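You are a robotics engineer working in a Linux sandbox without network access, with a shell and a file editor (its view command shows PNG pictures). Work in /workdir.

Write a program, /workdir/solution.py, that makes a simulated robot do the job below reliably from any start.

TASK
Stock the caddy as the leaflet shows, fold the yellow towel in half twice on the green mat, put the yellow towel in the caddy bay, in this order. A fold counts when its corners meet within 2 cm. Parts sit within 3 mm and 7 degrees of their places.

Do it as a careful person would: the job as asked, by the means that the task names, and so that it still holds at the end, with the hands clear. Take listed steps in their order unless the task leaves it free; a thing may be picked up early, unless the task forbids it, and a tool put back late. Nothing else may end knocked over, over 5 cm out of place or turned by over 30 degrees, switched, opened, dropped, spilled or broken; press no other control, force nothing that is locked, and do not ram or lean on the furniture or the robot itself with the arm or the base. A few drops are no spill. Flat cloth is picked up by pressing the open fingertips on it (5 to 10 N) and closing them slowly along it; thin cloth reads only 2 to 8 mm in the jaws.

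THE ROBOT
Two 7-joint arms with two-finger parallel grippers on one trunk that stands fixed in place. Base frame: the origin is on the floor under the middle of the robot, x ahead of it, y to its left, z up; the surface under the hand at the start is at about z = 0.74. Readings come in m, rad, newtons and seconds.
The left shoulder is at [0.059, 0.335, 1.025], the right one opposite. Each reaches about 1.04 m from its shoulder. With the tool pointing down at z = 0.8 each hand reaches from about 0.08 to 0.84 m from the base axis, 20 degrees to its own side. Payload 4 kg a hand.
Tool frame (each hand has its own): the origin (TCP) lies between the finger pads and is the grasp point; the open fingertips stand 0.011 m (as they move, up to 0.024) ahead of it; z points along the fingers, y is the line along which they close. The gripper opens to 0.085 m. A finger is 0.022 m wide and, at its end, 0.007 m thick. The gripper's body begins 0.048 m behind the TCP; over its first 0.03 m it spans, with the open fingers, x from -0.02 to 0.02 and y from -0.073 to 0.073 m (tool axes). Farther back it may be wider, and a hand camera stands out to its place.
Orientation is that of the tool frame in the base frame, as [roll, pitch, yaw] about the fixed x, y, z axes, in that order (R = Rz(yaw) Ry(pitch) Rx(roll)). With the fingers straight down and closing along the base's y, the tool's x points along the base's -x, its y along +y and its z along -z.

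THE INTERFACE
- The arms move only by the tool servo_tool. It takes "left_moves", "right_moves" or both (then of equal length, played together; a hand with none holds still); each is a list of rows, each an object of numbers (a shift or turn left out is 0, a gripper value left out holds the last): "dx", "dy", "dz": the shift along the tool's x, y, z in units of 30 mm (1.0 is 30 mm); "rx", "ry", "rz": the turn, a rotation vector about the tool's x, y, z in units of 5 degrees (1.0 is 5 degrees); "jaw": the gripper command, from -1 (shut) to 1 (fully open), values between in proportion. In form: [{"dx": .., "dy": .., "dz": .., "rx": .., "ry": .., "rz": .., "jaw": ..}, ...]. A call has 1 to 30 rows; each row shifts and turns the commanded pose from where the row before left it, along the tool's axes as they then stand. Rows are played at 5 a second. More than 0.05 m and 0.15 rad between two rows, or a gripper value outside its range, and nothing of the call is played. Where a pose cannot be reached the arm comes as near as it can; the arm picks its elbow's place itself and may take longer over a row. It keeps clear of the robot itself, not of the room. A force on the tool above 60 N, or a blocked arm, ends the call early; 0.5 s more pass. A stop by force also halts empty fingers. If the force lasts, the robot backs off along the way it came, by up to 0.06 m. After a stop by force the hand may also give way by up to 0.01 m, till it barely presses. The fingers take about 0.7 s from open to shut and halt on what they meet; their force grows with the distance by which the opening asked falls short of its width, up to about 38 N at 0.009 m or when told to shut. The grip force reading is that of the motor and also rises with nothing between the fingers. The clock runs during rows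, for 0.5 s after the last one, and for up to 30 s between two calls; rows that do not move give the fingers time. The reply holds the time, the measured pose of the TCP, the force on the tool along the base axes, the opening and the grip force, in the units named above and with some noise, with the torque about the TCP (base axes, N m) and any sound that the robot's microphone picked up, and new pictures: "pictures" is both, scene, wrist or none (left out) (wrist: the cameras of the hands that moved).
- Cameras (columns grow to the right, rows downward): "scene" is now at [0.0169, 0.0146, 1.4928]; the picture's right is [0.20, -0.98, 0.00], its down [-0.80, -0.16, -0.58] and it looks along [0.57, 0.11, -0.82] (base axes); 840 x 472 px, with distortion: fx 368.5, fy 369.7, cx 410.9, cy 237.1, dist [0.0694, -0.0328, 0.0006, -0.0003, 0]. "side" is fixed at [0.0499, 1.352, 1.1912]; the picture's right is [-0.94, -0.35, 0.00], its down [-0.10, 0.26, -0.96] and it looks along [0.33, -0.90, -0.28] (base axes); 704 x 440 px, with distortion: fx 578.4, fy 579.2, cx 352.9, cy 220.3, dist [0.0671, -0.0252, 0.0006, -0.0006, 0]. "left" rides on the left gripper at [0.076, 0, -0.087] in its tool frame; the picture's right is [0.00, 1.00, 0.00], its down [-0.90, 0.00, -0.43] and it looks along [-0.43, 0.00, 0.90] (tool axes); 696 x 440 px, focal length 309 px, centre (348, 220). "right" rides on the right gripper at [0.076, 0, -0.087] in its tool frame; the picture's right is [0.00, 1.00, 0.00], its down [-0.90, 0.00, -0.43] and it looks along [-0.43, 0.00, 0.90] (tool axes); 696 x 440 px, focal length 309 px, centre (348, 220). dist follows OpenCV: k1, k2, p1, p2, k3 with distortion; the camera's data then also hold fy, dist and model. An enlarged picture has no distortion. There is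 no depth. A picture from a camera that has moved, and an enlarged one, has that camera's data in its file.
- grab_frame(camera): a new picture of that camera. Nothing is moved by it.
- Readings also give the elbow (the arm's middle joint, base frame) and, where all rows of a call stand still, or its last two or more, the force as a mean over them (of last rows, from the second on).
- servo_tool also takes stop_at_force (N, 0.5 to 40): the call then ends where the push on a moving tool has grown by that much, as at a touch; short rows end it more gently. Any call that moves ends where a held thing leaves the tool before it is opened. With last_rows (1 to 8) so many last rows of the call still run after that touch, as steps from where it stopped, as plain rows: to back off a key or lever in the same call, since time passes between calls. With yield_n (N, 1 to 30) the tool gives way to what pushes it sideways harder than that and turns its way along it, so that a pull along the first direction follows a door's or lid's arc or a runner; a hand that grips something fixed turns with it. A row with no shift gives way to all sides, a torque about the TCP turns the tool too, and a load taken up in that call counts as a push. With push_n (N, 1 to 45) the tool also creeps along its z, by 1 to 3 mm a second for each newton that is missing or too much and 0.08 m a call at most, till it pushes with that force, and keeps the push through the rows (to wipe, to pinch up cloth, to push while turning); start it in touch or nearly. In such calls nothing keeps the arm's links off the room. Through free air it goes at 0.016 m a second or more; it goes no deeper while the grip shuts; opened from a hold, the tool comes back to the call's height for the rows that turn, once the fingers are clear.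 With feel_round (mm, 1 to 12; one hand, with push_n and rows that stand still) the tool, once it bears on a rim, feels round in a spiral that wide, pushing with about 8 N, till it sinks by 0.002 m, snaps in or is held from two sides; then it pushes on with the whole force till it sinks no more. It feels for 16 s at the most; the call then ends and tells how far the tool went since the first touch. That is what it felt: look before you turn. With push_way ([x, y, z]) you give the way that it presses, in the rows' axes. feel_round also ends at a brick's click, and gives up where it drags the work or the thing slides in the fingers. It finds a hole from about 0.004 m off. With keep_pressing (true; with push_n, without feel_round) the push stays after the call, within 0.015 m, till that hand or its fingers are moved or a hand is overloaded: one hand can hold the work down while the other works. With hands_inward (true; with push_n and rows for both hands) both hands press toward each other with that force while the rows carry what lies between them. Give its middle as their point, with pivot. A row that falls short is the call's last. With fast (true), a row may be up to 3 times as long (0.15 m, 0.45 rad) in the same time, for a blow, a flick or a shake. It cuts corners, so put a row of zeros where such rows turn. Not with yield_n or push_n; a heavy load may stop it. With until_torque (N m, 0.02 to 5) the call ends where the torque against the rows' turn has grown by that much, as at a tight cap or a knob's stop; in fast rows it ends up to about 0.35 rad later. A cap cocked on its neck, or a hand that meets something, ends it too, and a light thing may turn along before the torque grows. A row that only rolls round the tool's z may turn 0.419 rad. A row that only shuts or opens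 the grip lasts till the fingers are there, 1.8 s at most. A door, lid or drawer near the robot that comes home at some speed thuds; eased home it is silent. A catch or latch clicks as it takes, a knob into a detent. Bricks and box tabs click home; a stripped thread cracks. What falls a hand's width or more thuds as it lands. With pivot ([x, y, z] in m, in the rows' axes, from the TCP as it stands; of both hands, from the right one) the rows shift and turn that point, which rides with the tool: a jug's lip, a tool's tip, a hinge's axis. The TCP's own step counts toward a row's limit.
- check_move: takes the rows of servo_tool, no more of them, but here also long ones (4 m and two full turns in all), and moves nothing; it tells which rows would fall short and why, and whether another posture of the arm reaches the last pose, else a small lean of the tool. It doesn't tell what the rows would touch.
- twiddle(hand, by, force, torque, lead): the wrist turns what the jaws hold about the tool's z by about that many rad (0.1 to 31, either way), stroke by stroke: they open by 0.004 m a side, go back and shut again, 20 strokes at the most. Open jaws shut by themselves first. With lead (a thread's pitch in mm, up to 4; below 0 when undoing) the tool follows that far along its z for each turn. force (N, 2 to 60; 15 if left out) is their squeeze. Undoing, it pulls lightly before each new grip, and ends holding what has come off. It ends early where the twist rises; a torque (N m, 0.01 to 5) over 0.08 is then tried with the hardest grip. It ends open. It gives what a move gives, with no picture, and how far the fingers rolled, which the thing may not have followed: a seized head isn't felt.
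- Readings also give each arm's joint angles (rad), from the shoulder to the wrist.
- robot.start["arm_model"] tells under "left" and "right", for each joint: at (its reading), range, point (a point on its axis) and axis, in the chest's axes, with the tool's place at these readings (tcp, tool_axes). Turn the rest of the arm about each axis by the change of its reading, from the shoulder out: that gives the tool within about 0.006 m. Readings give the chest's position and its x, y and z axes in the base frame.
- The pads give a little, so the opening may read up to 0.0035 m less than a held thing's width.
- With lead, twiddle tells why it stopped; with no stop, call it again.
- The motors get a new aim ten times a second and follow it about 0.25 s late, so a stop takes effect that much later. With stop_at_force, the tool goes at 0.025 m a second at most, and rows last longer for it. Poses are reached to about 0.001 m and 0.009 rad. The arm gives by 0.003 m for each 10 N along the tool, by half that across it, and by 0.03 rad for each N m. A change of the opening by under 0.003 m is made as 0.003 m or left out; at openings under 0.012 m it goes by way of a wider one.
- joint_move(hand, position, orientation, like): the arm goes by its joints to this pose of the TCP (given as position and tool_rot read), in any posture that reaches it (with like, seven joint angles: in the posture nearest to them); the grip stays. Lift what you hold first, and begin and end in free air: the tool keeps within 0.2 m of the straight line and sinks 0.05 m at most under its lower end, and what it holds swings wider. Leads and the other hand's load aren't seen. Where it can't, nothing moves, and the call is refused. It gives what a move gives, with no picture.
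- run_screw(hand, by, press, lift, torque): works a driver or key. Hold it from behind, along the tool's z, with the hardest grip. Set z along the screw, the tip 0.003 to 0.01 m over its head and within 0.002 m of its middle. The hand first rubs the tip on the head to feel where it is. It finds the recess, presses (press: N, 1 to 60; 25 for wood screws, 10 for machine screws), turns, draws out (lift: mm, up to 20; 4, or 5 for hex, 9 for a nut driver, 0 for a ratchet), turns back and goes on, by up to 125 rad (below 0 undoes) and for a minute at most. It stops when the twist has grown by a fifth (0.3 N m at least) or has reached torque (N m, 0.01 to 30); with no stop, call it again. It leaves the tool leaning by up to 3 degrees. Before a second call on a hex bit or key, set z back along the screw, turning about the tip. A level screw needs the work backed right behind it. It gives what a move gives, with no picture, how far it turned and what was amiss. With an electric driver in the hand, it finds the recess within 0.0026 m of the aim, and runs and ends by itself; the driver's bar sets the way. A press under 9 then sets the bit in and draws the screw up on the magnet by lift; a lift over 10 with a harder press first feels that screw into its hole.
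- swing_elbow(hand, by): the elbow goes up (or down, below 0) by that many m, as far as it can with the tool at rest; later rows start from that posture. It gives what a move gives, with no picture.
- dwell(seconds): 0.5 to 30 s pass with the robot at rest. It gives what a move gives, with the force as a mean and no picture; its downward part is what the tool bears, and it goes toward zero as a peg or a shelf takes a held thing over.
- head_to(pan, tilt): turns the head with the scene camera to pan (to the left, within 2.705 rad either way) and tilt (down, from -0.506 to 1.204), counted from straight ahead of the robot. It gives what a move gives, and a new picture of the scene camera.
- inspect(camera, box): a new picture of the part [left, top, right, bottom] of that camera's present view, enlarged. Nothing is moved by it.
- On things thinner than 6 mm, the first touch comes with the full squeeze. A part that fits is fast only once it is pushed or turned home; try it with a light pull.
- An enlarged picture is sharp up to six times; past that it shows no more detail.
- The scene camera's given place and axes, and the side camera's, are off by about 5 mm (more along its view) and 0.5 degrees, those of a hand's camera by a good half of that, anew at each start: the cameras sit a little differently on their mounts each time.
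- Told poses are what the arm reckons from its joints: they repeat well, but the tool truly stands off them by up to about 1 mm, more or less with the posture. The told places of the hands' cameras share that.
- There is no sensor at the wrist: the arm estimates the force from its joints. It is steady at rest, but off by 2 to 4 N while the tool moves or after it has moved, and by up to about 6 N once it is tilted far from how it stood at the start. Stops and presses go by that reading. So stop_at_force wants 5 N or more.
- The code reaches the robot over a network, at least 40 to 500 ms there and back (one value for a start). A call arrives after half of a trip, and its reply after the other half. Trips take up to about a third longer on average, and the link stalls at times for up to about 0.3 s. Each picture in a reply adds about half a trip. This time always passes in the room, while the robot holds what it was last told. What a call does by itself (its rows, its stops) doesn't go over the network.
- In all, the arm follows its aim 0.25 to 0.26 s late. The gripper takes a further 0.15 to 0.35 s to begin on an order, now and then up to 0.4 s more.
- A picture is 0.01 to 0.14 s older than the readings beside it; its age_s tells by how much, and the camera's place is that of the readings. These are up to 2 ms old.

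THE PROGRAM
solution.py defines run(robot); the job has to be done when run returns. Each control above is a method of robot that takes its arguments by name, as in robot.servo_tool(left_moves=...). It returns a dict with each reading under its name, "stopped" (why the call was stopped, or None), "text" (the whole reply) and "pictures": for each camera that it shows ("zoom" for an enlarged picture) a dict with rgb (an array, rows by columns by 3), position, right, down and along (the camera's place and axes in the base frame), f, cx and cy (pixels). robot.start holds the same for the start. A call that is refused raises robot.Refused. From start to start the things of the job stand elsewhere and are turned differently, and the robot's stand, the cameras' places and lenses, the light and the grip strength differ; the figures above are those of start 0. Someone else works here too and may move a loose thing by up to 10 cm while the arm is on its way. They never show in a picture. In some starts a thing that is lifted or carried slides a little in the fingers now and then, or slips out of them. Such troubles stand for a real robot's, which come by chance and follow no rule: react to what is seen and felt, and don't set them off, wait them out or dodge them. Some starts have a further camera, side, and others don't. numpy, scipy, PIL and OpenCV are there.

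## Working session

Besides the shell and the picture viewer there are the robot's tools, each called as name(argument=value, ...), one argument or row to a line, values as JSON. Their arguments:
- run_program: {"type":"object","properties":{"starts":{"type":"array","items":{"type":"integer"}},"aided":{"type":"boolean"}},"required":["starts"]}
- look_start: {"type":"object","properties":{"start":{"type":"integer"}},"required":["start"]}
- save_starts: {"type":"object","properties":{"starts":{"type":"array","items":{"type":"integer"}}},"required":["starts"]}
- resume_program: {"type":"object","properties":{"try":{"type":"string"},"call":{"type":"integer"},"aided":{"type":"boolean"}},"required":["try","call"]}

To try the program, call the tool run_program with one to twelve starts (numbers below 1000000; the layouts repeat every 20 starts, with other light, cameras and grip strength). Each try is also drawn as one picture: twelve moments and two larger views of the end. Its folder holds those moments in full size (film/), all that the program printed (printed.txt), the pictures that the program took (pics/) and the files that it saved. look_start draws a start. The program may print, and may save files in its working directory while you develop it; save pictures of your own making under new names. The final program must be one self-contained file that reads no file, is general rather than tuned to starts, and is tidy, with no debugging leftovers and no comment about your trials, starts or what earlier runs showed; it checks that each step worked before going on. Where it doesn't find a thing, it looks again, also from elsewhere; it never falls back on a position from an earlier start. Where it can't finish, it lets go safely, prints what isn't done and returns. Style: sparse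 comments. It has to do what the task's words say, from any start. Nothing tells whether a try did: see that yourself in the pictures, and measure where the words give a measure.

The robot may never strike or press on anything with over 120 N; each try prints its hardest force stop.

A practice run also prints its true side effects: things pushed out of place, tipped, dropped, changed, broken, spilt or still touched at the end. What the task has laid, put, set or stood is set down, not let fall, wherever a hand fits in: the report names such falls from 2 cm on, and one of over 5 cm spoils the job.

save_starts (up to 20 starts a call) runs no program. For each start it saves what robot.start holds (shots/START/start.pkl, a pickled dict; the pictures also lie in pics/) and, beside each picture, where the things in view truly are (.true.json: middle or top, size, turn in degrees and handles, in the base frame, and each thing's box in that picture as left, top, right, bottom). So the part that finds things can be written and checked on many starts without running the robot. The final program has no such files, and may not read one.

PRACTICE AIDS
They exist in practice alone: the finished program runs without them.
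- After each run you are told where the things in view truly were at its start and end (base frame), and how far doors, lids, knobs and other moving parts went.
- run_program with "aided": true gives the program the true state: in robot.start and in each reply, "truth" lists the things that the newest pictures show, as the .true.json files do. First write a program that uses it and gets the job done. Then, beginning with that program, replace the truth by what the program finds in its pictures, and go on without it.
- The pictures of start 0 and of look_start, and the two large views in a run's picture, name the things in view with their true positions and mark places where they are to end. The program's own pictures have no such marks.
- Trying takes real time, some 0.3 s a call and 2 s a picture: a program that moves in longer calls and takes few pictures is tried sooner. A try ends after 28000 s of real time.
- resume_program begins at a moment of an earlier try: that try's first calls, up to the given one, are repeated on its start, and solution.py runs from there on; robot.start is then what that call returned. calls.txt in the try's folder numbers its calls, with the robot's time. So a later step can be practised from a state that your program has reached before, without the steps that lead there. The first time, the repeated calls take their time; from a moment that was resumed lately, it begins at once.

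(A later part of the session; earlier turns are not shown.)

```bash
cd /workdir && cat src/cloth.py src/shop.py
```

```text
MAT_HALF = np.array([0.22, 0.21])
SIDES = (0.298, 0.326)
AREA = 0.295 * 0.32


def left_of(v):
    return np.array([-v[1], v[0]])


def find_mat(view):
    """The middle of the green mat, and how well it matches."""
    plan = Plan((0.55, 0.2), 0.55, 0.004, MAT)
    rg, _, light = chroma(view.sample(plan.points), 0.6)
    green = np.clip((0.1 - rg) / 0.08, 0, 1) * (light > 15)
    offset = np.abs(Plan((0, 0), 0.26, plan.step, 0).points[..., :2]) - MAT_HALF
    inner, outer = ((offset.max(-1) // 0.03 == k).astype(np.float32) for k in (-1, 0))
    score = cv2.filter2D(green, -1, inner / inner.sum() - outer / outer.sum(), borderType=cv2.BORDER_CONSTANT)
    return plan.points.reshape(-1, 3)[score.argmax(), :2], float(score.max())


class Cloth:
    """The towel's outline on a level plan, anticlockwise in steps of 2 mm; within masks what may belong to it."""

    def __init__(self, view, mat, plan, within=True):
        self.plan = plan
        around = Plan(mat, 0.19, 0.004, MAT)
        rg, gb, light = chroma(view.sample(around.points), 0.5)
        green = (light > 15) & (rg < np.percentile(rg[light > 15], 10) + 0.06)
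        mat_rg, mat_gb = np.median(rg[green]), np.median(gb[green])
        rg, gb, self.light = chroma(view.sample(plan.points))
        rg, gb = rg - mat_rg, gb - mat_gb
        on_mat = (np.abs(plan.points[..., :2] - mat) < MAT_HALF - 0.015).all(-1)
        yellow = (gb > 0.42) & (rg > 0.12) & (rg < 0.65) | on_mat & (rg > 0.18) & (gb > 0.15)
        self.mask = ndimage.binary_fill_holes(largest(closed(opened(yellow & within, 2), 2)))
        self.area = self.mask.sum() * plan.step ** 2
        self.found = self.area > 0.0006
        if not self.found:
            return
        self.depth = ndimage.distance_transform_edt(self.mask) * plan.step
        rim = ndimage.gaussian_filter1d(plan.xy(outline(self.mask)), 1.5, axis=0, mode="wrap")
        if np.sum(rim[:, 0] * np.roll(rim[:, 1], -1) - rim[:, 1] * np.roll(rim[:, 0], -1)) < 0:
            rim = rim[::-1]
        run = np.r_[0, np.cumsum(np.linalg.norm(np.diff(rim, axis=0), axis=1))]
        self.rim = np.c_[tuple(np.interp(np.arange(0, run[-1], 0.002), run, c) for c in rim.T)]
        self.centre = plan.points[self.mask][:, :2].mean(0)

    def inside(self, xy):
        c = self.plan.cell(xy)
        return ndimage.map_coordinates(self.depth, [c[..., 1], c[..., 0]], order=1)

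    def bend(self, k):
        """The left turn of the outline at each point, between chords of k points."""
        a, b = self.rim - np.roll(self.rim, k, 0), np.roll(self.rim, -k, 0) - self.rim
        return np.arctan2(a[:, 0] * b[:, 1] - a[:, 1] * b[:, 0], (a * b).sum(1))

    def tips(self):
        """Points that stick out: index on the outline, and how much each is like a free corner."""
        near, mid, far = self.bend(6), self.bend(14), self.bend(30)
        both = near + mid
        peaks = np.flatnonzero((both == ndimage.maximum_filter1d(both, 21, mode="wrap")) & (both > 0.7))
        odd = ((near - 1.4) ** 2 + (mid - 1.5) ** 2 + (far - 1.55) ** 2) / 0.35 ** 2
        return [(i, float(np.exp(-odd[i] / 2))) for i in peaks]

    def inward(self, i):
        n = len(self.rim)
        return left_of(unit(self.rim[(i + 14) % n] - self.rim[i - 14]))

    def stray(self, i, j):
        """How far the outline from i on to j strays from a straight line."""
        part = np.roll(self.rim, -i, 0)[:(j - i) % len(self.rim) + 1]
        return float(np.abs((part - part[0]) @ left_of(unit(part[-1] - part[0]))).max())

    def farthest(self, way, near=None, reach=1.0):
        """The point of the outline that lies farthest this way, within reach of near; None if there is none."""
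        rim = self.rim[np.linalg.norm(self.rim - (self.centre if near is None else near), axis=1) < reach] if self.found else []
        return rim[np.argmax(rim @ way)] if len(rim) else None

    def edge_before(self, xy, inward):
        """Where a fingertip that slides inward through xy first meets the cloth."""
        along, aside = (self.rim - xy) @ inward, (self.rim - xy) @ left_of(inward)
        lane = (np.abs(aside) < 0.011) & (along > -0.04) & (along < 0.02)
        return xy + inward * (along[lane].min() if lane.any() else -0.008)

    def foothold(self, corner, closing, w):
        """The point nearest to the corner at which both fingertips rest on cloth."""
        grid = corner + np.mgrid[-0.07:0.07:0.002, -0.07:0.07:0.002].reshape(2, -1).T
        tips = np.array([s * (w / 2 + 0.003) * closing + t * left_of(closing) for s in (-1, 1) for t in (-0.007, 0.007)])
        lack = np.maximum(0.003 - self.inside(grid[:, None] + tips), 0).sum(1)
        return grid[np.argmin(np.linalg.norm(grid - corner, axis=1) + 12 * lack)]

    def legs(self, i):
        """Where the straight stretches of the outline on both sides of point i end."""
        n = len(self.rim)
        reach = [max(k for k in range(5, min(155, n // 2), 5) if k == 5 or self.stray(*(i, (i + s * k) % n)[::s]) < 0.007) for s in (1, -1)]
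        return (i + reach[0]) % n, (i - reach[1]) % n

    def quad(self):
        """The corners, anticlockwise, of the four straight lines along the middle parts of the outline's sides."""
        angle = np.radians(cv2.minAreaRect(self.rim.astype(np.float32))[2])
        ends = [np.argmax(self.rim @ heading(angle + np.pi / 4 + k * np.pi / 2)) for k in range(4)]
        lines = []
        for i, j in zip(np.roll(ends, 1), ends):
            n = max((j - i) % len(self.rim), 5)
            vx, vy, x, y = cv2.fitLine(np.roll(self.rim, -i, 0)[n // 8:n - n // 8].astype(np.float32), cv2.DIST_L1, 0, 1e-4, 1e-4).ravel()
            lines.append(np.cross((x, y, 1), (x + vx, y + vy, 1)))
        corners = np.cross(lines, np.roll(lines, -1, 0))
        return corners[:, :2] / (corners[:, 2:] + 1e-12)

    def flaws(self):
        """How far the outline stays short of each of these corners, and how far it strays from the lines at most."""
        quad = self.quad()
        stray = max(abs(cv2.pointPolygonTest(quad.astype(np.float32), tuple(map(float, p)), True)) for p in self.rim)
        return np.linalg.norm(self.rim - quad[:, None], axis=-1).min(1), stray

    def reach(self, xy, way, lanes):
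        """How far the cloth reaches this way from xy, as the median over lanes given by their shifts from xy."""
        found = []
        for shift in lanes:
            d = self.rim - xy - shift
            found += [(d @ way)[np.abs(d @ left_of(way)) < 0.002].max(initial=-1)]
        return float(np.median(found))

    def box(self):
        """The sides of the smallest rectangle round it, short one first."""
        return np.sort(cv2.minAreaRect(self.rim.astype(np.float32))[1])


class Unfinished(Exception):
    pass


class Bench(Body):
    """The robot at the table: where things stand, and moves that keep clear of them."""

    def __init__(self, robot):
        super().__init__(robot)
        self.mount = {h: np.zeros(6) for h in HANDS}
        self.caddy = None
        self.loose, self.stocked = [], []

    def look(self, hand):
        return View(self.note(self.robot.grab_frame(camera=hand))["pictures"][hand]).corrected(self.mount[hand])

    def hole(self, i):
        return placed(self.caddy, HOLES[i, :2])

    def posts(self):
        """What stands on the table, as upright cylinders; the strip behind the caddy is left to the leaflet."""
        parts = self.loose + [(LEAFLET[i], self.hole(i)) for i in self.stocked]
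        walls = np.r_[np.linspace((-1, 1), (1, 1), 24), np.linspace((-1, -1), (1, -1), 24), np.linspace((-1, -1), (-1, 1), 18)] * (CADDY_HALF - 0.008)
        return np.array([(*xy, kind.radius, FLOOR + kind.height) for kind, xy in parts] + [(*xy, 0.008, 0.774) for xy in placed(self.caddy, walls)] +
                        [(*placed(self.caddy, (0.27 + 0.27 * (z - TABLE), y)), 0.02, z) for y in np.arange(-0.3, 0.2, 0.02) for z in (0.8, 0.9, 1.005)])

    def route(self, hand, p, R, w, load=None):
        """Waypoints up, across and down to a pose, as low as the things on the table allow; load is the radius and the drop of a held part."""
        posts, ends = self.posts(), ((self.pos(hand), self.rot(hand)), (p, R))
        for z in np.arange(min(q[2] for q, _ in ends), 1.2, 0.015):
            tops = [(q, S) if z <= q[2] else (at(q, z), reaching(hand, at(q, z), *yaw_lean(S))) for q, S in ends]
            line = np.linspace(*(unwound(hand, *top) for top in tops), 24)[1:-1]
            balls = np.concatenate([hand_balls(q[:3], down(q[3], q[4:]), max(w, self.width(hand))) for q in line])
            if gap_to_posts(balls, posts) > 0.015 and (not load or gap_to_posts(np.c_[line[:, :2], line[:, 2] - load[1], np.zeros(len(line))], posts + [0, 0, load[0] + 0.01, 0]) > 0.015):
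                break
        return [tops[0], (*tops[1], None if load else w), (p, R)]

    def fly(self, hand, p, R, w, speed=0.24):
        self.go({hand: self.route(hand, p, R, w)}, speed)
        return norm(self.pos(hand) - p) < 0.004

    def park(self, hand):
        p = at(self.caddy[:2] + (-0.05, 0.42), 1.05) if hand == "left" else np.array([0.42, self.caddy[1] - 0.25, 1.05])
        self.fly(hand, p, reaching(hand, p, outward(hand, p) + np.pi), MAX_OPEN)

    def scene_views(self):
        """Pictures of the table from the head, turned more and more ways."""
        yield View(self.note(self.robot.grab_frame(camera="scene"))["pictures"]["scene"])
        aside = {h: at((0.35, 1.5 * SHOULDER[h][1]), 1.12) for h in HANDS}
        self.go({h: [self.leaning(h, at(self.pos(h), 1.12)), (p, reaching(h, p, outward(h, p) + np.pi))] for h, p in aside.items()})
        for pan in (0.0, -0.5, 0.5):
            yield View(self.note(self.robot.head_to(pan=pan, tilt=0.95))["pictures"]["scene"])

    def find_caddy(self):
        for view in self.scene_views():
            self.caddy, match = caddy_guess(view)
            if match > 0.7:
                return
        raise Unfinished("the caddy was not found")

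    def calibrate(self, hand):
        """Looks at the caddy's empty holes from several sides, which places both the caddy and the hand's camera."""
        self.park(HANDS[hand == "left"])
        for attempt in range(3):
            block, views = at(placed(self.caddy, BLOCK_MIDDLE), BLOCK), []
            for yaw, distance in ((-1.5, 0.13), (0, 0.2), (1.5, 0.13), (-0.7, 0.16), (0.7, 0.16))[:3 + 2 * attempt]:
                self.fly(hand, *eye_pose(hand, block, outward(hand, block) + np.pi + yaw, distance), MAX_OPEN)
                views.append(self.look(hand))
            fit = mount_error(views, self.caddy)
            if fit:
                self.mount[hand], self.caddy = fit
                return
            self.park(hand)
            self.find_caddy()
        raise Unfinished("the caddy's holes were not found")


class Stocker(Bench):
    """Moves the parts into the caddy with the right hand."""

    def parts_view(self):
        return PartsView(self.look("right"), placed(self.caddy, (0.04, -0.23)), self.width("right"))

    def survey_parts(self):
        wanted = [kind for i, kind in enumerate(LEAFLET) if i not in self.stocked]
        views = []
        for y in (-0.235, -0.17, -0.3):
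            for x in (0.16, 0.02, -0.13):
                self.fly("right", *eye_pose("right", at(placed(self.caddy, (x, y)), 0.8), np.pi / 2, 0.31, 0.0), MAX_OPEN)
                views.append(self.parts_view())
            self.loose = find_parts(views, wanted, placed(self.caddy, (0.03, -0.21)), self.caddy)
            if len(self.loose) == len(wanted):
                break
        plugs = [xy for kind, xy in self.loose if kind is PLUG]
        if len(plugs) == 2:
            self.rack_turn = bearing(plugs[0] - plugs[1])

    def plan_grip(self, i, xy):
        """The hand's orientation at the part and at its hole, such that both are in reach and clear of the other things."""
        kind, posts = LEAFLET[i], self.posts()

        def ways(p, w, lean, yaws):
            for yaw in yaws:
                R = down(yaw, -lean * heading(yaw))
                if abs(roll("right", p, yaw)) < 2.5 and in_reach("right", p, R, 0.02) and in_reach("right", p + 0.06 * UP, R, 0.01):
                    gap = min(gap_to_posts(hand_balls(p - s * R[:, 2], R, w), posts[(posts[:, 3] > 0.78)]) for s in (0, 0.03, 0.06))
                    yield 0.05 * abs(roll("right", p, yaw)) + 100 * max(0, 0.015 - gap), yaw, R

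        # The leaflet shows the plugs' flats along the caddy's sides.
        twist = self.caddy[2] - self.rack_turn if kind is PLUG else 0.0
        yaws, options = np.radians(np.arange(0, 360, 10)), []
        for lean in (0, 0.1, -0.1, 0.2, -0.2, 0.3, -0.3, 0.4, -0.4, 0.5, 0.6):
            if options and min(o[0] for o in options) < abs(lean):
                break
            takes = ways(at(xy, kind.foot + kind.grip), kind.freed + 0.008, lean, yaws)
            puts = list(ways(at(self.hole(i), FLOOR + kind.grip), kind.freed, lean, yaws + twist))
            options += [(a[0] + b[0] + abs(lean) + 0.02 * abs(a[1] - b[1]), a[2], b[2]) for a in takes for b in puts
                        if kind is not PLUG or abs(wrap(6 * (b[1] - a[1] - twist))) < 0.1]
        if not options:
            raise Unfinished("the " + kind.name + " is out of reach")
        return min(options, key=lambda o: o[0])[1:]

    def holds_part(self, kind):
        return abs(self.width("right") - kind.held) < 0.004

    def back_off(self, kind):
        p, R = self.pos("right"), self.rot("right")
        self.move("right", w=kind.freed)
        self.move("right", p - max(0.065, kind.height - kind.grip + 0.045) * R[:, 2], speed=0.1)

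    def take(self, kind, xy, R):
        above = at(xy, kind.foot + kind.height)
        self.fly("right", *eye_pose("right", above, yaw_lean(R)[0], 0.09, 0.07), 0.07)
        views = [self.parts_view()]
        xy, match = pinpoint(views, kind, xy)
        log("   top", kind.name, mm(xy), "%.2f" % match)
        w = kind.freed + 0.008
        self.fly("right", at(xy, kind.foot + kind.grip) - 0.075 * R[:, 2], R, max(w, 0.05), speed=0.15)
        views.append(self.parts_view())
        xy, match = pinpoint(views, kind, xy)
        last = likeness(views[1:], kind, xy[None], 0.0015)[0]
        log("   near", (1000 * xy).round(1), "%.2f %.2f" % (match, last))
        if match < 0.07 or last < 0.03:
            return False
        p = at(xy, kind.foot + kind.grip)
        self.go({"right": [(p - 0.06 * R[:, 2], R, w), (None,), (p,)]}, speed=0.1)
        if norm(self.pos("right") - p) < 0.003:
            self.move("right", w=0.0)
        log("   shut", self.width("right"), self.force("right"), mm(self.pos("right") - p))
        if not self.holds_part(kind):
            self.back_off(kind)
            return False
        self.move("right", p + 0.035 * UP, speed=0.08)
        return self.holds_part(kind)

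    def sight_hole(self, i):
        """Updates the caddy's pose from the holes that the right hand's camera sees; False if they aren't there."""
        empty = [j for j in range(len(HOLES)) if j not in self.stocked]
        found = find_holes(self.look("right"), self.caddy, empty, 0.008)
        log("   holes", {j: (1000 * (xy - self.hole(j))).round(1).tolist() for j, xy in found.items()})
        if found:
            self.caddy = fitted(self.caddy, found)
        return bool(found)

    def put(self, i, R):
        kind = LEAFLET[i]
        self.go({"right": self.route("right", at(self.hole(i), BLOCK + 0.018 + kind.grip), R, kind.held, (kind.radius, kind.grip))}, speed=0.15)
        if not self.holds_part(kind):
            return False
        self.sight_hole(i)
        seated = lambda: self.pos("right")[2] - kind.grip < FLOOR + 0.013
        for _ in range(3):
            self.move("right", at(self.hole(i), BLOCK + 0.014 + kind.grip), R, speed=0.05)
            self.move("right", at(self.hole(i), FLOOR - 0.002 + kind.grip), speed=0.025, stop_at_force=7)
            log("   in", mm(self.pos("right") - at(self.hole(i), FLOOR + kind.grip)), self.force("right"), self.width("right"))
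            if not self.holds_part(kind):
                return False
            if not seated():
                self.play({"right": [{"jaw": -1}] * 3}, push_n=8, feel_round=5, push_way=(R.T @ -UP).tolist())
                log("   felt", mm(self.pos("right") - at(self.hole(i), FLOOR + kind.grip)))
            if seated():
                self.back_off(kind)
                return True
            self.move("right", self.pos("right") + 0.015 * UP, speed=0.05)
            self.sight_hole(i)
        raise Unfinished("the " + kind.name + " would not go into its hole")

    def stands_in_hole(self, i):
        """Looks whether the part is in its hole, and takes the caddy's place from it."""
        kind = copy.copy(LEAFLET[i])
        kind.foot = FLOOR
        view = self.parts_view()
        xy, match = pinpoint([view], kind, self.hole(i))
        log("   stands", (1000 * (xy - self.hole(i))).round(1), "%.2f" % match)
        return match > 0.03

    def stock_part(self, i):
        kind = LEAFLET[i]
        for _ in range(5):
            places = [j for j, (k, _) in enumerate(self.loose) if k is kind]
            if places:
                xy = self.loose.pop(places[0])[1]
                take, put = self.plan_grip(i, xy)
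                self.loose.append((kind, xy))
                log("==", i, kind.name, self.state["clock"], [np.degrees([yaw_lean(R)[0], norm(yaw_lean(R)[1])]).round().tolist() for R in (take, put)])
                taken = self.take(kind, xy, take)
                if taken:
                    self.loose.pop()
                if taken and self.put(i, put) and self.stands_in_hole(i):
                    self.stocked.append(i)
                    return
            self.survey_parts()
        raise Unfinished("the " + kind.name + " is not in the caddy")

    def stock(self):
        self.rack_turn = np.pi / 2
        self.survey_parts()
        log("loose", [(k.name[:4], mm(xy)) for k, xy in self.loose])
        for i in range(len(LEAFLET)):
            self.stock_part(i)
```

```bash
cd /workdir && cat src/towel_v055.py.bak
```

```text
X, Y = np.eye(2)
SHUT_TIP = 0.024
SKEW = 0.25
ROLL = 0.011
LEANS = sorted((l for l in np.mgrid[-1.12:1.13:0.07, -1.12:1.13:0.07].reshape(2, -1).T if norm(l) < 1.13), key=norm)
SIDE_LEANS = np.array([0, 0.05, -0.05, 0.1, -0.1, 0.15, -0.15, 0.2, -0.2, 0.3, -0.3, 0.45, -0.45, 0.6, -0.6, 0.8, -0.8])


class Lost(Exception):
    """The towel left a hand, or the hands could not follow."""


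class Grip:
    """A pinch with one fingertip set down at xy and the other w farther along closing.

    Level fingertips on the cloth take the top layer alone. Tilted, the first one ploughs in from outside an edge and takes every layer.
    """

    def __init__(self, xy, closing, w, tilt=0.0):
        self.xy, self.closing, self.w, self.tilt = xy, closing, w, tilt

    def pose(self):
        R = down(self.yaw, self.tilt * self.closing + self.side * heading(self.yaw))
        across = R[:, 1] * np.sign(R[:2, 1] @ self.closing)
        return at(self.xy, MAT + 0.0065 * self.tilt + 0.011 * abs(np.sin(self.side))) + self.w / 2 * across - tip(self.w) * R[:, 2], R

    def heeled(self, w, height, dip=0.004):
        """The pose at opening w with the second fingertip at this height, and the first one lower by up to dip."""
        R = down(self.yaw, dip / ((self.w if dip > 0 else w) + 0.007) * self.closing + self.side * heading(self.yaw))
        across = R[:, 1] * np.sign(R[:2, 1] @ self.closing)
        return at(self.xy + self.w * self.closing, MAT + height + 0.011 * abs(np.sin(self.side))) - w / 2 * across - tip(w) * R[:, 2], R

    def ways(self, hand, posts, swing=0.0, cost=0.0, side_cost=1.0):
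        """Copies for each yaw and side lean in which the hand can pinch so and then turn by swing."""
        found = []
        for yaw in bearing(self.closing) + np.array([1, -1]) * np.pi / 2:
            r = roll(hand, self.xy, yaw)
            if abs(r) > 2.7 or abs(r + swing) > 2.7 - 0.3 * min(abs(swing), 1):
                continue
            for side in SIDE_LEANS:
                way = copy.copy(self)
                way.yaw, way.side, way.cost = yaw, side, cost + side_cost * abs(side) + 0.02 * abs(r) + max(0, abs(r) - 2.4)
                p, R = way.pose()
                if in_reach(hand, p, R, 0.02) and in_reach(hand, p + 0.07 * UP, R, 0.02) and gap_to_posts(hand_balls(p, R, self.w), posts) > 0.005:
                    way.balls = np.r_[hand_balls(p, R, self.w), arm_balls(hand, p, R)]
                    found.append(way)
        return found


def best_pair(lefts, rights):
    """The cheapest grips that keep the two arms apart, and their cost."""
    for f, g in sorted(itertools.product(lefts, rights), key=lambda t: t[0].cost + t[1].cost)[:2000]:
        if gap_between(f.balls, g.balls) > 0.025:
            return {"left": f, "right": g}, f.cost + g.cost
    return None, np.inf


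def foot(cloth, grip, tip_xy):
    """Where the first fingertip goes for a grip at this tip of the outline."""
    if grip.tilt:
        return cloth.edge_before(tip_xy + 0.014 * grip.inward, grip.closing) - 0.005 * grip.closing
    return cloth.foothold(tip_xy, grip.closing, grip.w) - grip.w / 2 * grip.closing


def tip_grips(cloth, i, closing, slack, on_top, hand, posts, swing=0.0):
    """Ways to pinch point i of the outline, closing up to slack off this direction."""
    found = []
    for off in np.radians(np.arange(-90, 91, 15)):
        grip = Grip(None, heading(bearing(closing) + off), 0.042, 0.0 if on_top else 0.06)
        if abs(off) < slack and grip.closing @ cloth.inward(i) > 0.3:
            grip.tip, grip.inward = cloth.rim[i], cloth.inward(i)
            grip.xy = foot(cloth, grip, grip.tip)
            found += grip.ways(hand, posts, swing, 0.5 * abs(off), 0.4 if on_top else 1.0)
    return found


def posture(hand, xy, height, yaw, posts, lean=(0.0, 0.0)):
    """The pose with the shut fingertips here, leaning by as little as reach and the things on the table ask."""
    for extra in LEANS + LEANS[:1]:
        R = down(yaw, extra + lean)
        p = at(xy, MAT + height + 0.011 * np.sin(norm(extra))) - SHUT_TIP * R[:, 2]
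        if in_reach(hand, p, R) and gap_to_posts(hand_balls(p, R, 0.02)[4:], posts) > 0.012:
            break
    return p, R


class Bar:
    """Both hands with the towel between them, as the ends of a level bar that points from the right hand to the left."""

    def __init__(self, job):
        self.job, self.posts = job, job.posts()
        self.measure()
        self.yaws = {h: yaw_lean(job.rot(h))[0] - self.angle for h in HANDS}

    def measure(self):
        left, right = (self.job.fingertips(h)[:2] for h in HANDS)
        self.middle, self.length, self.angle = (left + right) / 2, norm(left - right), bearing(left - right)

    def poses(self, xy, height, angle, length):
        for apart in np.arange(0, 0.6, 0.05):
            poses = {h: posture(h, xy + s * length / 2 * heading(angle), height, self.yaws[h] + angle, self.posts, -s * apart * heading(angle))
                     for h, s in zip(HANDS, (1, -1))}
            if gap_between(*(hand_balls(*poses[h], 0.02) for h in HANDS)) > 0.02:
                break
        return poses

    def go(self, *stops, angle=None, length=None, speed=0.12, strict=True, **options):
        """Through these stops, each a middle and a height over the mat; the angle and the length change on the way to the first."""
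        self.measure()
        angle, length = self.angle + (0 if angle is None else wrap(angle - self.angle)), length or self.length
        now = np.r_[self.middle, self.job.fingertips("left")[2] - MAT, self.angle, self.length]
        steps = []
        for xy, height in stops:
            goal = np.r_[xy, height, angle, length]
            n = int(max(norm((goal - now)[:3]) / 0.1, abs((goal - now)[3]) / 0.3)) + 1
            steps += [self.poses(q[:2], *q[2:]) for q in np.linspace(now, goal, n + 1)[1:]]
            now = goal
        self.job.go({h: [s[h] for s in steps] for h in HANDS}, speed, **options)
        self.measure()
        short = not options and max(norm(self.job.pos(h) - steps[-1][h][0]) for h in HANDS) > 0.01
        if strict and (short or not all(map(self.job.holds_cloth, HANDS))):
            log("LOST", short, [self.job.width(h) for h in HANDS])
            raise Lost

    def lay(self, end, way, drop, drag, low):
        """Draws the cloth, which hangs by drop, down along way until the fingertips are at end; its tail is dragged by about drag."""
        start = end - (drop + drag) * way
        self.go((start, drop + 0.008), (start + (0.04 + drag) * way, drop - 0.02 - 0.7 * drag), (end - 0.03 * way, low + 0.022), (end, low), speed=0.08)


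class Spreader(Bench):
    """Gets the towel to lie flat on the mat."""

    def fingertips(self, hand):
        return self.pos(hand) + SHUT_TIP * self.rot(hand)[:, 2]

    def holds_cloth(self, hand):
        return self.jaw[hand] < -0.99 and self.width(hand) > 0.0003

    def survey_towel(self):
        way = heading(outward("left", self.mat))
        aside = np.array([min(self.mat[0], 0.45), self.mat[1] - 0.45, 1.05])
        self.go({"left": [(at(self.mat - 0.12 * way, 1.12), down(bearing(-way), 0.42 * way), MAX_OPEN)],
                 "right": [(aside, down(outward("right", aside) + np.pi), 0.04)]}, speed=0.24)
        self.view = self.look("left")
        return Cloth(self.view, self.mat, Plan(self.mat, 0.36, 0.0015, MAT + 0.003))

    def close_look(self, hand, xy, half):
        return Cloth(self.look(hand), self.mat, Plan(xy, half, 0.001, MAT + 0.002))

    def hover(self, grips, w=None):
        poses = {h: grip.pose() for h, grip in grips.items()}
        high = {h: at(p[:2] + 0.03 * (len(grips) - 1) * np.sign(SHOULDER[h][1]) * Y, 0.95) for h, (p, R) in poses.items()}
        self.go({h: [(high[h], reaching(h, high[h], *yaw_lean(R)), w or grips[h].w), (p + 0.07 * UP, R)] for h, (p, R) in poses.items()}, speed=0.22)
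        if max(norm(self.pos(h) - p - 0.07 * UP) for h, (p, R) in poses.items()) > 0.006:
            log("NOT THERE")
            raise Lost

    def gather(self, grips):
        """Presses the fingertips on the cloth and draws it up into a ridge between them."""
        poses = {h: grip.pose() for h, grip in grips.items()}
        if self.go({h: [(p + 0.03 * UP, R), (p + 0.007 * UP,)] for h, (p, R) in poses.items()}, speed=0.1)["stopped"]:
            raise Lost
        rows = {}
        for h, grip in grips.items():
            widths = np.linspace(grip.w, 0.014, 6)
            slide = bool(grip.tilt) * np.sign(poses[h][1][:2, 1] @ grip.closing) * (widths[0] - widths[1]) / 2 / 0.03
            rows[h] = [{"jaw": self.jaw[h]}] * 4 + [{"dy": slide, "jaw": 2 * w / MAX_OPEN - 1} for w in widths[1:]]
        self.play(rows, push_n=5)
        log("   down", [round(1000 * (self.fingertips(h)[2] - MAT), 1) for h in grips], [round(self.force(h)[2], 1) for h in grips], [grips[h].side for h in grips])

    def nip(self, grips, least=0.0):
        self.go({h: [(self.pos(h) + z / 1000 * UP, None, 0.0) for z in (1, 1.5, 2, 2.5, 3, 3.5, 4, 6, 12, 20, 28)] for h in grips})
        self.check_hold(grips, least)

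    def check_hold(self, grips, least=0.0):
        log("   pinched", [self.width(h) for h in grips])
        if not all(map(self.holds_cloth, grips)) or self.width("left") < least:
            self.go({h: [(self.pos(h) - 0.02 * UP,)] for h in grips}, speed=0.1)
            self.let_go({h: -grip.closing for h, grip in grips.items()}, 0.02, 0.03)
            raise Lost

    def pinch(self, grips):
        self.gather(grips)
        self.nip(grips)

    def pinch_tips(self, grips):
        self.hover(grips)
        for h, grip in grips.items():
            close = self.close_look(h, grip.tip, 0.1)
            found = [xy for xy in (close.farthest(-grip.inward, grip.tip, reach) for reach in (0.02, 0.05)) if xy is not None]
            if not found:
                log("NO TIP")
                self.let_go_at.append(grip.tip)
                raise Lost
            grip.xy = foot(close, grip, found[0])
        self.pinch(grips)

    def rise(self, hands):
        self.go({h: [self.leaning(h, at(self.pos(h)[:2] + k * np.sign(SHOULDER[h][1]) * Y, max(self.pos(h)[2], z))) for k, z in ((0, 0.88), (0.03, 0.96))] for h in hands})

    def let_go(self, ways, w, sweep, rise=True):
        """Opens toward each hand's way and strokes on along it, so that the pinched ridge lies down flat."""
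        start = {h: self.pos(h) for h in ways}
        self.go({h: [(start[h] + at(way * w * k / 4, 0), None, w * k / 2) for k in (1, 2)] + [(None,)] * 2 for h, way in ways.items()})
        self.go({h: [self.leaning(h, start[h] + at(way * (w / 2 + k * sweep), z)) for k, z in ((1, 0), (1.3, 0.05))] for h, way in ways.items()}, speed=0.06)
        self.let_go_at = [p[:2] for p in start.values()]
        if rise:
            self.rise(ways)

    def shake_out(self, cloth, on_top):
        """Hangs the towel from one outlying point and draws it down across the mat, which leaves a corner at its tail."""
        tips = sorted(cloth.tips(), key=lambda t: -0.05 * t[1] - norm(cloth.rim[t[0]] - cloth.centre) - self.dice.normal(0, 0.01))
        posts = self.posts()
        for i, _ in tips:
            grips = tip_grips(cloth, i, cloth.inward(i), 1.2, on_top, "left", posts)
            if grips:
                break
        else:
            raise Unfinished("the towel is out of reach")
        grip = min(grips, key=lambda g: g.cost)
        drawing("it%02d" % self.round, self.view, cloth, [grip.tip])
        self.pinch_tips({"left": grip})
        way, start = unit((0.6, 0.8)), self.mat - 0.15
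        stops = ((start, 0.46), (start, 0.42), (start + 0.36 * way, 0.07), (start + 0.42 * way, 0.01))
        path = [posture("left", xy, height, bearing(way) + np.pi / 2, posts) for xy, height in stops]
        self.go({"left": [posture("left", self.fingertips("left"), height, grip.yaw, posts) for height in (0.15, 0.36)] + path[:1]})
        self.go({"left": path[1:]}, speed=0.12)
        self.let_go({"left": way}, 0.03, 0.02)

    def choose_pair(self, cloth):
        """Grips at two points that likely lie on one edge of the towel, and whether these are its corners."""
        posts, like = self.posts(), dict(cloth.tips())
        pairs = [(i, j) for i in like for j in like if i != j]
        for i in [i for i in like if like[i] > 0.2]:
            after, before = cloth.legs(i)
            pairs += [(i, after), (before, i)]
        options = []
        for i, j in pairs:
            d, stray, q = norm(cloth.rim[i] - cloth.rim[j]), cloth.stray(i, j), [like.get(k, 0.0) for k in (i, j)]
            stale = sum(norm(cloth.rim[k] - xy) < 0.07 for k in (i, j) for xy in self.let_go_at)
            if d > 0.11 and (j - i) % len(cloth.rim) < len(cloth.rim) / 2:
                score = 0.12 * sum(np.sqrt(q)) + 0.5 * min(d, 0.62 - d) - (2 - 1.5 * np.sqrt(min(q))) * stray - 0.06 * stale
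                options.append((score + self.dice.normal(0, 0.002 * self.round), i, j, cloth.area > 0.7 * AREA and 0.275 < d < 0.335 and stray < 0.015))
        best = (0.1, None, False)
        for score, i, j, clean in sorted(options)[::-1]:
            if score < best[0]:
                break
            for ends in ((i, j), (j, i)):
                swing = wrap(np.pi / 2 - bearing(cloth.rim[ends[0]] - cloth.rim[ends[1]]))
                if abs(swing) < 2.0:
                    layered = [cloth.area < 0.6 * AREA and like.get(k, 0) > 0.2 and min(norm(cloth.rim[e] - cloth.rim[k]) for e in cloth.legs(k)) > 0.12 for k in ends]
                    grips, cost = best_pair(*(tip_grips(cloth, k, left_of(cloth.rim[j] - cloth.rim[i]), 1.6, top, h, posts, swing) for h, k, top in zip(HANDS, ends, layered)))
                    if score - 0.04 * cost - 0.005 * abs(swing) > best[0]:
                        best = score - 0.04 * cost - 0.005 * abs(swing), grips, clean
        log("   best %.3f" % best[0], best[2])
        return best[1:]

    def lay_out(self, bar, length=None):
        """Lays whatever hangs from the hands down away from the robot, so that its free edge ends up within easy reach."""
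        start = np.array([max(self.mat[0] - 0.23, 0.28), self.mat[1] - 0.015])
        bar.go((bar.middle, 0.36), length=length, strict=False)
        bar.go((start, 0.36), angle=np.pi / 2, strict=False)
        bar.go((start, 0.32), (start + 0.26 * X, 0.07), (start + 0.32 * X, 0.02), (start + 0.335 * X, 0.006), strict=False)
        self.let_go({h: X for h in HANDS}, 0.016, 0.03)

    def spread(self, grips, taut):
        self.pinch_tips(grips)
        bar = Bar(self)
        along = heading(bar.angle)
        strokes = [np.array([abs(g.closing @ left_of(along)), -g.closing @ along]) for g in grips.values()]
        bar.go((bar.middle, 0.16), (bar.middle, 0.36), length=bar.length - 0.004, speed=0.15)
        if not taut:
            bar.go((np.array([max(self.mat[0] - 0.19, 0.3), self.mat[1]]), 0.37), angle=np.pi / 2, speed=0.15)
            bar.go((bar.middle, 0.37), length=0.44, stop_at_force=5)
            log("   taut", mm(bar.length))
        self.lay_out(bar, bar.length - 0.006 * (not taut))
        self.creases = list(zip(self.let_go_at, strokes))

    def iron(self, cloth, xy, way):
        """One fingertip holds the cloth while the other strokes down the rim, which a grip has left standing near xy."""
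        out = unit(xy - cloth.centre)
        corner = cloth.farthest(out, xy, 0.09)
        if corner is None:
            return
        ways = [g for off in (0, 0.3, -0.3, 0.6, -0.6) for d in [heading(bearing(way) + off)]
                for g in Grip(corner - 0.011 * out + 0.02 * d, -d, 0.07).ways("left", self.posts(), cost=abs(off), side_cost=0.3)]
        if not ways:
            return
        grip = min(ways, key=lambda g: g.cost)
        self.hover({"left": grip}, 0.008)
        seen = self.close_look("left", corner, 0.1).farthest(out, corner, 0.03)
        grip.xy = grip.xy + (0 if seen is None else seen - corner)
        path = [(*grip.heeled(w, 0.007, -0.0015), w) for w in np.linspace(0.008, grip.w, 8)]
        self.go({"left": [grip.heeled(0.008, 0.03, -0.0015), path[0]]}, speed=0.1)
        self.go({"left": path[:1] * 3 + path + [(None,)] * 2}, push_n=4)
        self.move("left", self.pos("left") + 0.05 * UP, speed=0.1)

    def recover(self):
        """Puts down whatever the hands still hold and lifts them clear."""
        if any(map(self.holds_cloth, HANDS)):
            held = [h for h in HANDS if self.jaw[h] < -0.99]
            if len(held) == 2:
                return self.lay_out(Bar(self))
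        self.rise([h for h in HANDS if self.pos(h)[2] < 0.95] or HANDS)


class Folder(Spreader):
    """Folds the flat towel by lifting it along the fold line and laying the hanging halves down on each other."""

    def line_grips(self, quad, swing_to, insets):
        """Top grips at both ends of the line that halves the quad from side to side, closing across that line."""
        a, b, c, d = max((np.roll(quad, k, 0) for k in range(4)), key=lambda q: unit(q[0] + q[1] - q[2] - q[3])[1])
        ends = (a + b) / 2, (c + d) / 2
        swing, closing = wrap(swing_to - bearing(ends[0] - ends[1])), -left_of(unit(ends[0] - ends[1]))
        ways = [Grip(xy + inset * unit(quad.mean(0) - xy) - 0.022 * closing, closing, 0.044).ways(h, self.posts(), swing, side_cost=10.0 if h == "left" else 1.0)
                for h, xy, inset in zip(HANDS, ends, insets)]
        return best_pair(*ways)[0]

    def centre_grip(self, hand, grip, inset, length=0.0):
        """Moves a hovering grip to the middle of its edge; what the edge lacks of length is rucked up at its far end."""
        inward = left_of(grip.closing) * (-1 if hand == "left" else 1)
        xy = grip.xy + grip.w / 2 * grip.closing
        cloth = self.close_look(hand, xy, 0.2)
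        if not cloth.found:
            raise Lost
        edge = xy - inward * cloth.reach(xy, -inward, np.outer(np.linspace(-0.025, 0.025, 6), grip.closing))
        ahead, behind = (cloth.reach(edge, s * grip.closing, np.outer(np.linspace(0.012, 0.05, 8), inward)) for s in (1, -1))
        middle = edge + inset * inward + (ahead - behind + max(length - ahead - behind, 0) * grip.closing[0]) / 2 * grip.closing
        log("   centre", hand, "moved", mm([(middle - xy) @ grip.closing, (middle - xy) @ inward]), "edge", mm(ahead + behind))
        if abs((middle - xy) @ grip.closing) > 0.025 or norm(middle - xy) > 0.045:
            raise Lost
        grip.xy = middle - grip.w / 2 * grip.closing

    def drag(self, shifts):
        """Sets the hovering fingertips down on the top layer and draws it along."""
        rows = {}
        for h, shift in shifts.items():
            still = {"jaw": self.jaw[h]}
            rows[h] = [still] * 4 + [dict(still, **dict(zip(("dx", "dy", "dz"), self.rot(h).T @ at(shift, 0) / 4 / 0.03)))] * 4
        self.play(rows, push_n=4)
        log("   dragged", [(round(1000 * (self.fingertips(h)[2] - MAT), 1), round(self.force(h)[2], 1)) for h in shifts])
        self.go({h: [(self.pos(h) + 0.03 * UP,)] for h in shifts}, speed=0.1)

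    def first_fold(self, grips):
        self.hover(grips)
        length = max(SIDES, key=lambda side: abs(side - norm(grips["left"].xy - grips["right"].xy) - 0.042))
        for h in HANDS:
            self.centre_grip(h, grips[h], 0.021, length)
        aims(self, grips)
        self.pinch(grips)
        bar, way, drop = Bar(self), -left_of(heading(SKEW)), length / 2 - 0.017
        end = np.array([np.clip(0.56, self.mat[0] - 0.02, self.mat[0] + 0.04), self.mat[1] - 0.12])
        bar.go((bar.middle, drop + 0.03), speed=0.1)
        bar.go((end - (drop + 0.04) * way, drop + 0.03), angle=SKEW, speed=0.1)
        hanging(self)
        bar.lay(end, way, drop, 0.04, 0.008)
        spots = {h: (self.pos(h) - at(0.025 * way, 0), self.rot(h)) for h in HANDS}
        self.let_go({h: way for h in HANDS}, 0.016, 0.025, False)
        gaps(self, "fold1", way, heading(SKEW), True)
        self.go({h: [(p + 0.04 * UP, R), (p,)] for h, (p, R) in spots.items()}, speed=0.1)
        self.drag({h: ROLL * way for h in HANDS})
        self.rise(HANDS)
        gaps(self, "rolled", way, heading(SKEW), True)

    def second_fold(self, grips, length):
        self.hover(grips)
        self.centre_grip("left", grips["left"], -0.005)
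        zoom(self, "left", "zb%02d" % self.round)
        self.centre_grip("right", grips["right"], 0.011)
        aims(self, grips)
        self.gather(grips)
        p, inward = self.pos("left"), at(-0.025 * left_of(grips["left"].closing), 0)
        self.go({"left": [(p + 0.005 * UP,), (p + 0.03 * UP, None, 0.034), (p + inward + 0.03 * UP,)]}, speed=0.08)
        zoom(self, "left", "zg%02d" % self.round)
        self.move("left", p + inward + 0.004 * UP, speed=0.06)
        self.nip(grips, 0.0026)
        bar, drop = Bar(self), length / 2 - 0.017
        end = np.array([max(self.mat[0] - 0.16, 0.4), self.mat[1] - 0.06])
        bar.go((bar.middle, drop + 0.03), speed=0.1)
        bar.go((end + (drop + 0.04) * X, drop + 0.03), angle=np.pi / 2, speed=0.1)
        hanging(self)
        bar.lay(end, -X, drop, 0.04, 0.011)
        self.let_go({h: -X for h in HANDS}, 0.02, 0.0)
        gaps(self, "fold2", -X, Y, True)

    def clamp(self, grips):
        """The inner fingertip holds the layers down while the outer one ploughs in under their edge."""
        self.go({h: [g.heeled(g.w, z) for z in (0.035, 0.01)] for h, g in grips.items()}, speed=0.1)
        paths = {}
        for h, g in grips.items():
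            widths = np.linspace(g.w, 0.005, 8)
            poses = [(p + at(drift * g.closing, 0), R) for w, drift in zip(widths, np.linspace(0, 0.004, 8)) for p, R in [g.heeled(w, 0.01)]]
            paths[h] = [(*poses[0], g.w)] * 5 + [(*pose, w) for pose, w in zip(poses, [*widths[1:-1], 0.0, 0.0])] + [(None,)] * 3
        self.go(paths, push_n=10)
        self.go({h: [(self.pos(h) + 0.02 * UP,)] for h in grips}, speed=0.04)
        self.check_hold(grips)

    def take_square(self, cloth):
        """Grips the folded towel near both ends of its closed edge, which faces the robot; gives the length that will hang down."""
        quad, lanes = cloth.quad(), np.linspace(-0.01, 0.01, 3)
        k = np.argmin((quad + np.roll(quad, -1, 0))[:, 0])
        along = unit(quad[k] - quad[(k + 1) % 4])
        inward = -left_of(along)
        near, far = (cloth.reach(cloth.centre, s * inward, np.outer(lanes, along)) for s in (-1, 1))
        front = cloth.centre - (near - 0.025) * inward

        def toe(cloth, hand):
            side, inset = (along, 0.019) if hand == "left" else (-along, 0.015)
            xy = front + side * (cloth.reach(front, side, np.outer(lanes, inward)) - inset)
            return xy - inward * (cloth.reach(xy, -inward, np.outer(0.7 * lanes, along)) + 0.007)

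        grips, _ = best_pair(*(Grip(toe(cloth, h), inward, w, 0.15).ways(h, self.posts()) for h, w in zip(HANDS, (0.041, 0.035))))
        if not grips:
            raise Lost
        self.hover(grips)
        for h, grip in grips.items():
            close = Cloth(self.look(h), self.mat, Plan(cloth.centre, 0.14, 0.001, MAT + 0.005))
            if not close.found or norm(toe(close, h) - grip.xy) > 0.02:
                raise Lost
            log("   toe moved", mm([(toe(close, h) - grip.xy) @ inward, (toe(close, h) - grip.xy) @ along]))
            grip.xy = toe(close, h)
        self.clamp(grips)
        return near + far - 0.035

    def carry(self, cloth):
        drop = self.take_square(cloth)
        bar, way, high = Bar(self), -heading(self.caddy[2]), drop + 0.07
        end = placed(self.caddy, BAY + (-0.053, 0.0))
        drag = 0.012
        bar.go((bar.middle + 0.03 * X, 0.08), (bar.middle + 0.09 * X, drop + 0.02), (bar.middle + 0.09 * X, high), speed=0.1)
        middle = end - 0.07 * way
        bar.go((np.array([middle[0], bar.middle[1]]), high), (middle, high), (end - (drop + drag) * way, high), angle=self.caddy[2] + np.pi / 2, speed=0.1)
        hanging(self)
        bar.lay(end, way, drop + 0.002, drag, 0.014)
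        self.let_go({h: way for h in HANDS}, 0.02, 0.0)
        gaps(self, "bay", -X, Y, True)

    def fold(self):
        self.dice, self.let_go_at = np.random.default_rng(0), []
        folds = smoothed = 0
        for self.round in range(ROUNDS):
            cloth = self.survey_towel()
            if not cloth.found:
                raise Unfinished("the towel was not found")
            quad, (short, stray), share = cloth.quad(), cloth.flaws(), cloth.area / AREA
            log("===", self.round, self.state["clock"], "folds", folds, "area %.2f" % share, "box", mm(cloth.box()), "short", mm(np.minimum(short, 1)), "stray", mm(stray), towel(self)["lies_open"], mm(towel(self)["own_corners"]))
            drawing("it%02d" % self.round, self.view, cloth)
            try:
                if folds == 2 and share < 0.34:
                    corner_zoom(self, cloth)
                    return self.carry(cloth)
                if folds and 0.45 < share < 0.6 and stray < 0.018:
                    grips = self.line_grips(quad, np.pi / 2, (0.02, 0.011))
                    if grips:
                        self.second_fold(grips, cloth.box()[1])
                        folds = 2
                        continue
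                if share > 0.94 and short.max() < 0.017 and stray < 0.015:
                    grips = self.line_grips(quad, SKEW, (0.021, 0.021))
                    if grips:
                        self.first_fold(grips)
                        folds = 1
                        continue
                done, folds = folds, 0
                grips, taut = self.choose_pair(cloth) if self.let_go_at else (None, False)
                if grips:
                    drawing("it%02d" % self.round, self.view, cloth, [g.tip for g in grips.values()])
                    self.spread(grips, taut)
                else:
                    self.shake_out(cloth, done > 0 or self.round and self.dice.random() < 0.4)
            except Lost:
                self.recover()
        raise Unfinished("the towel is not folded")
```

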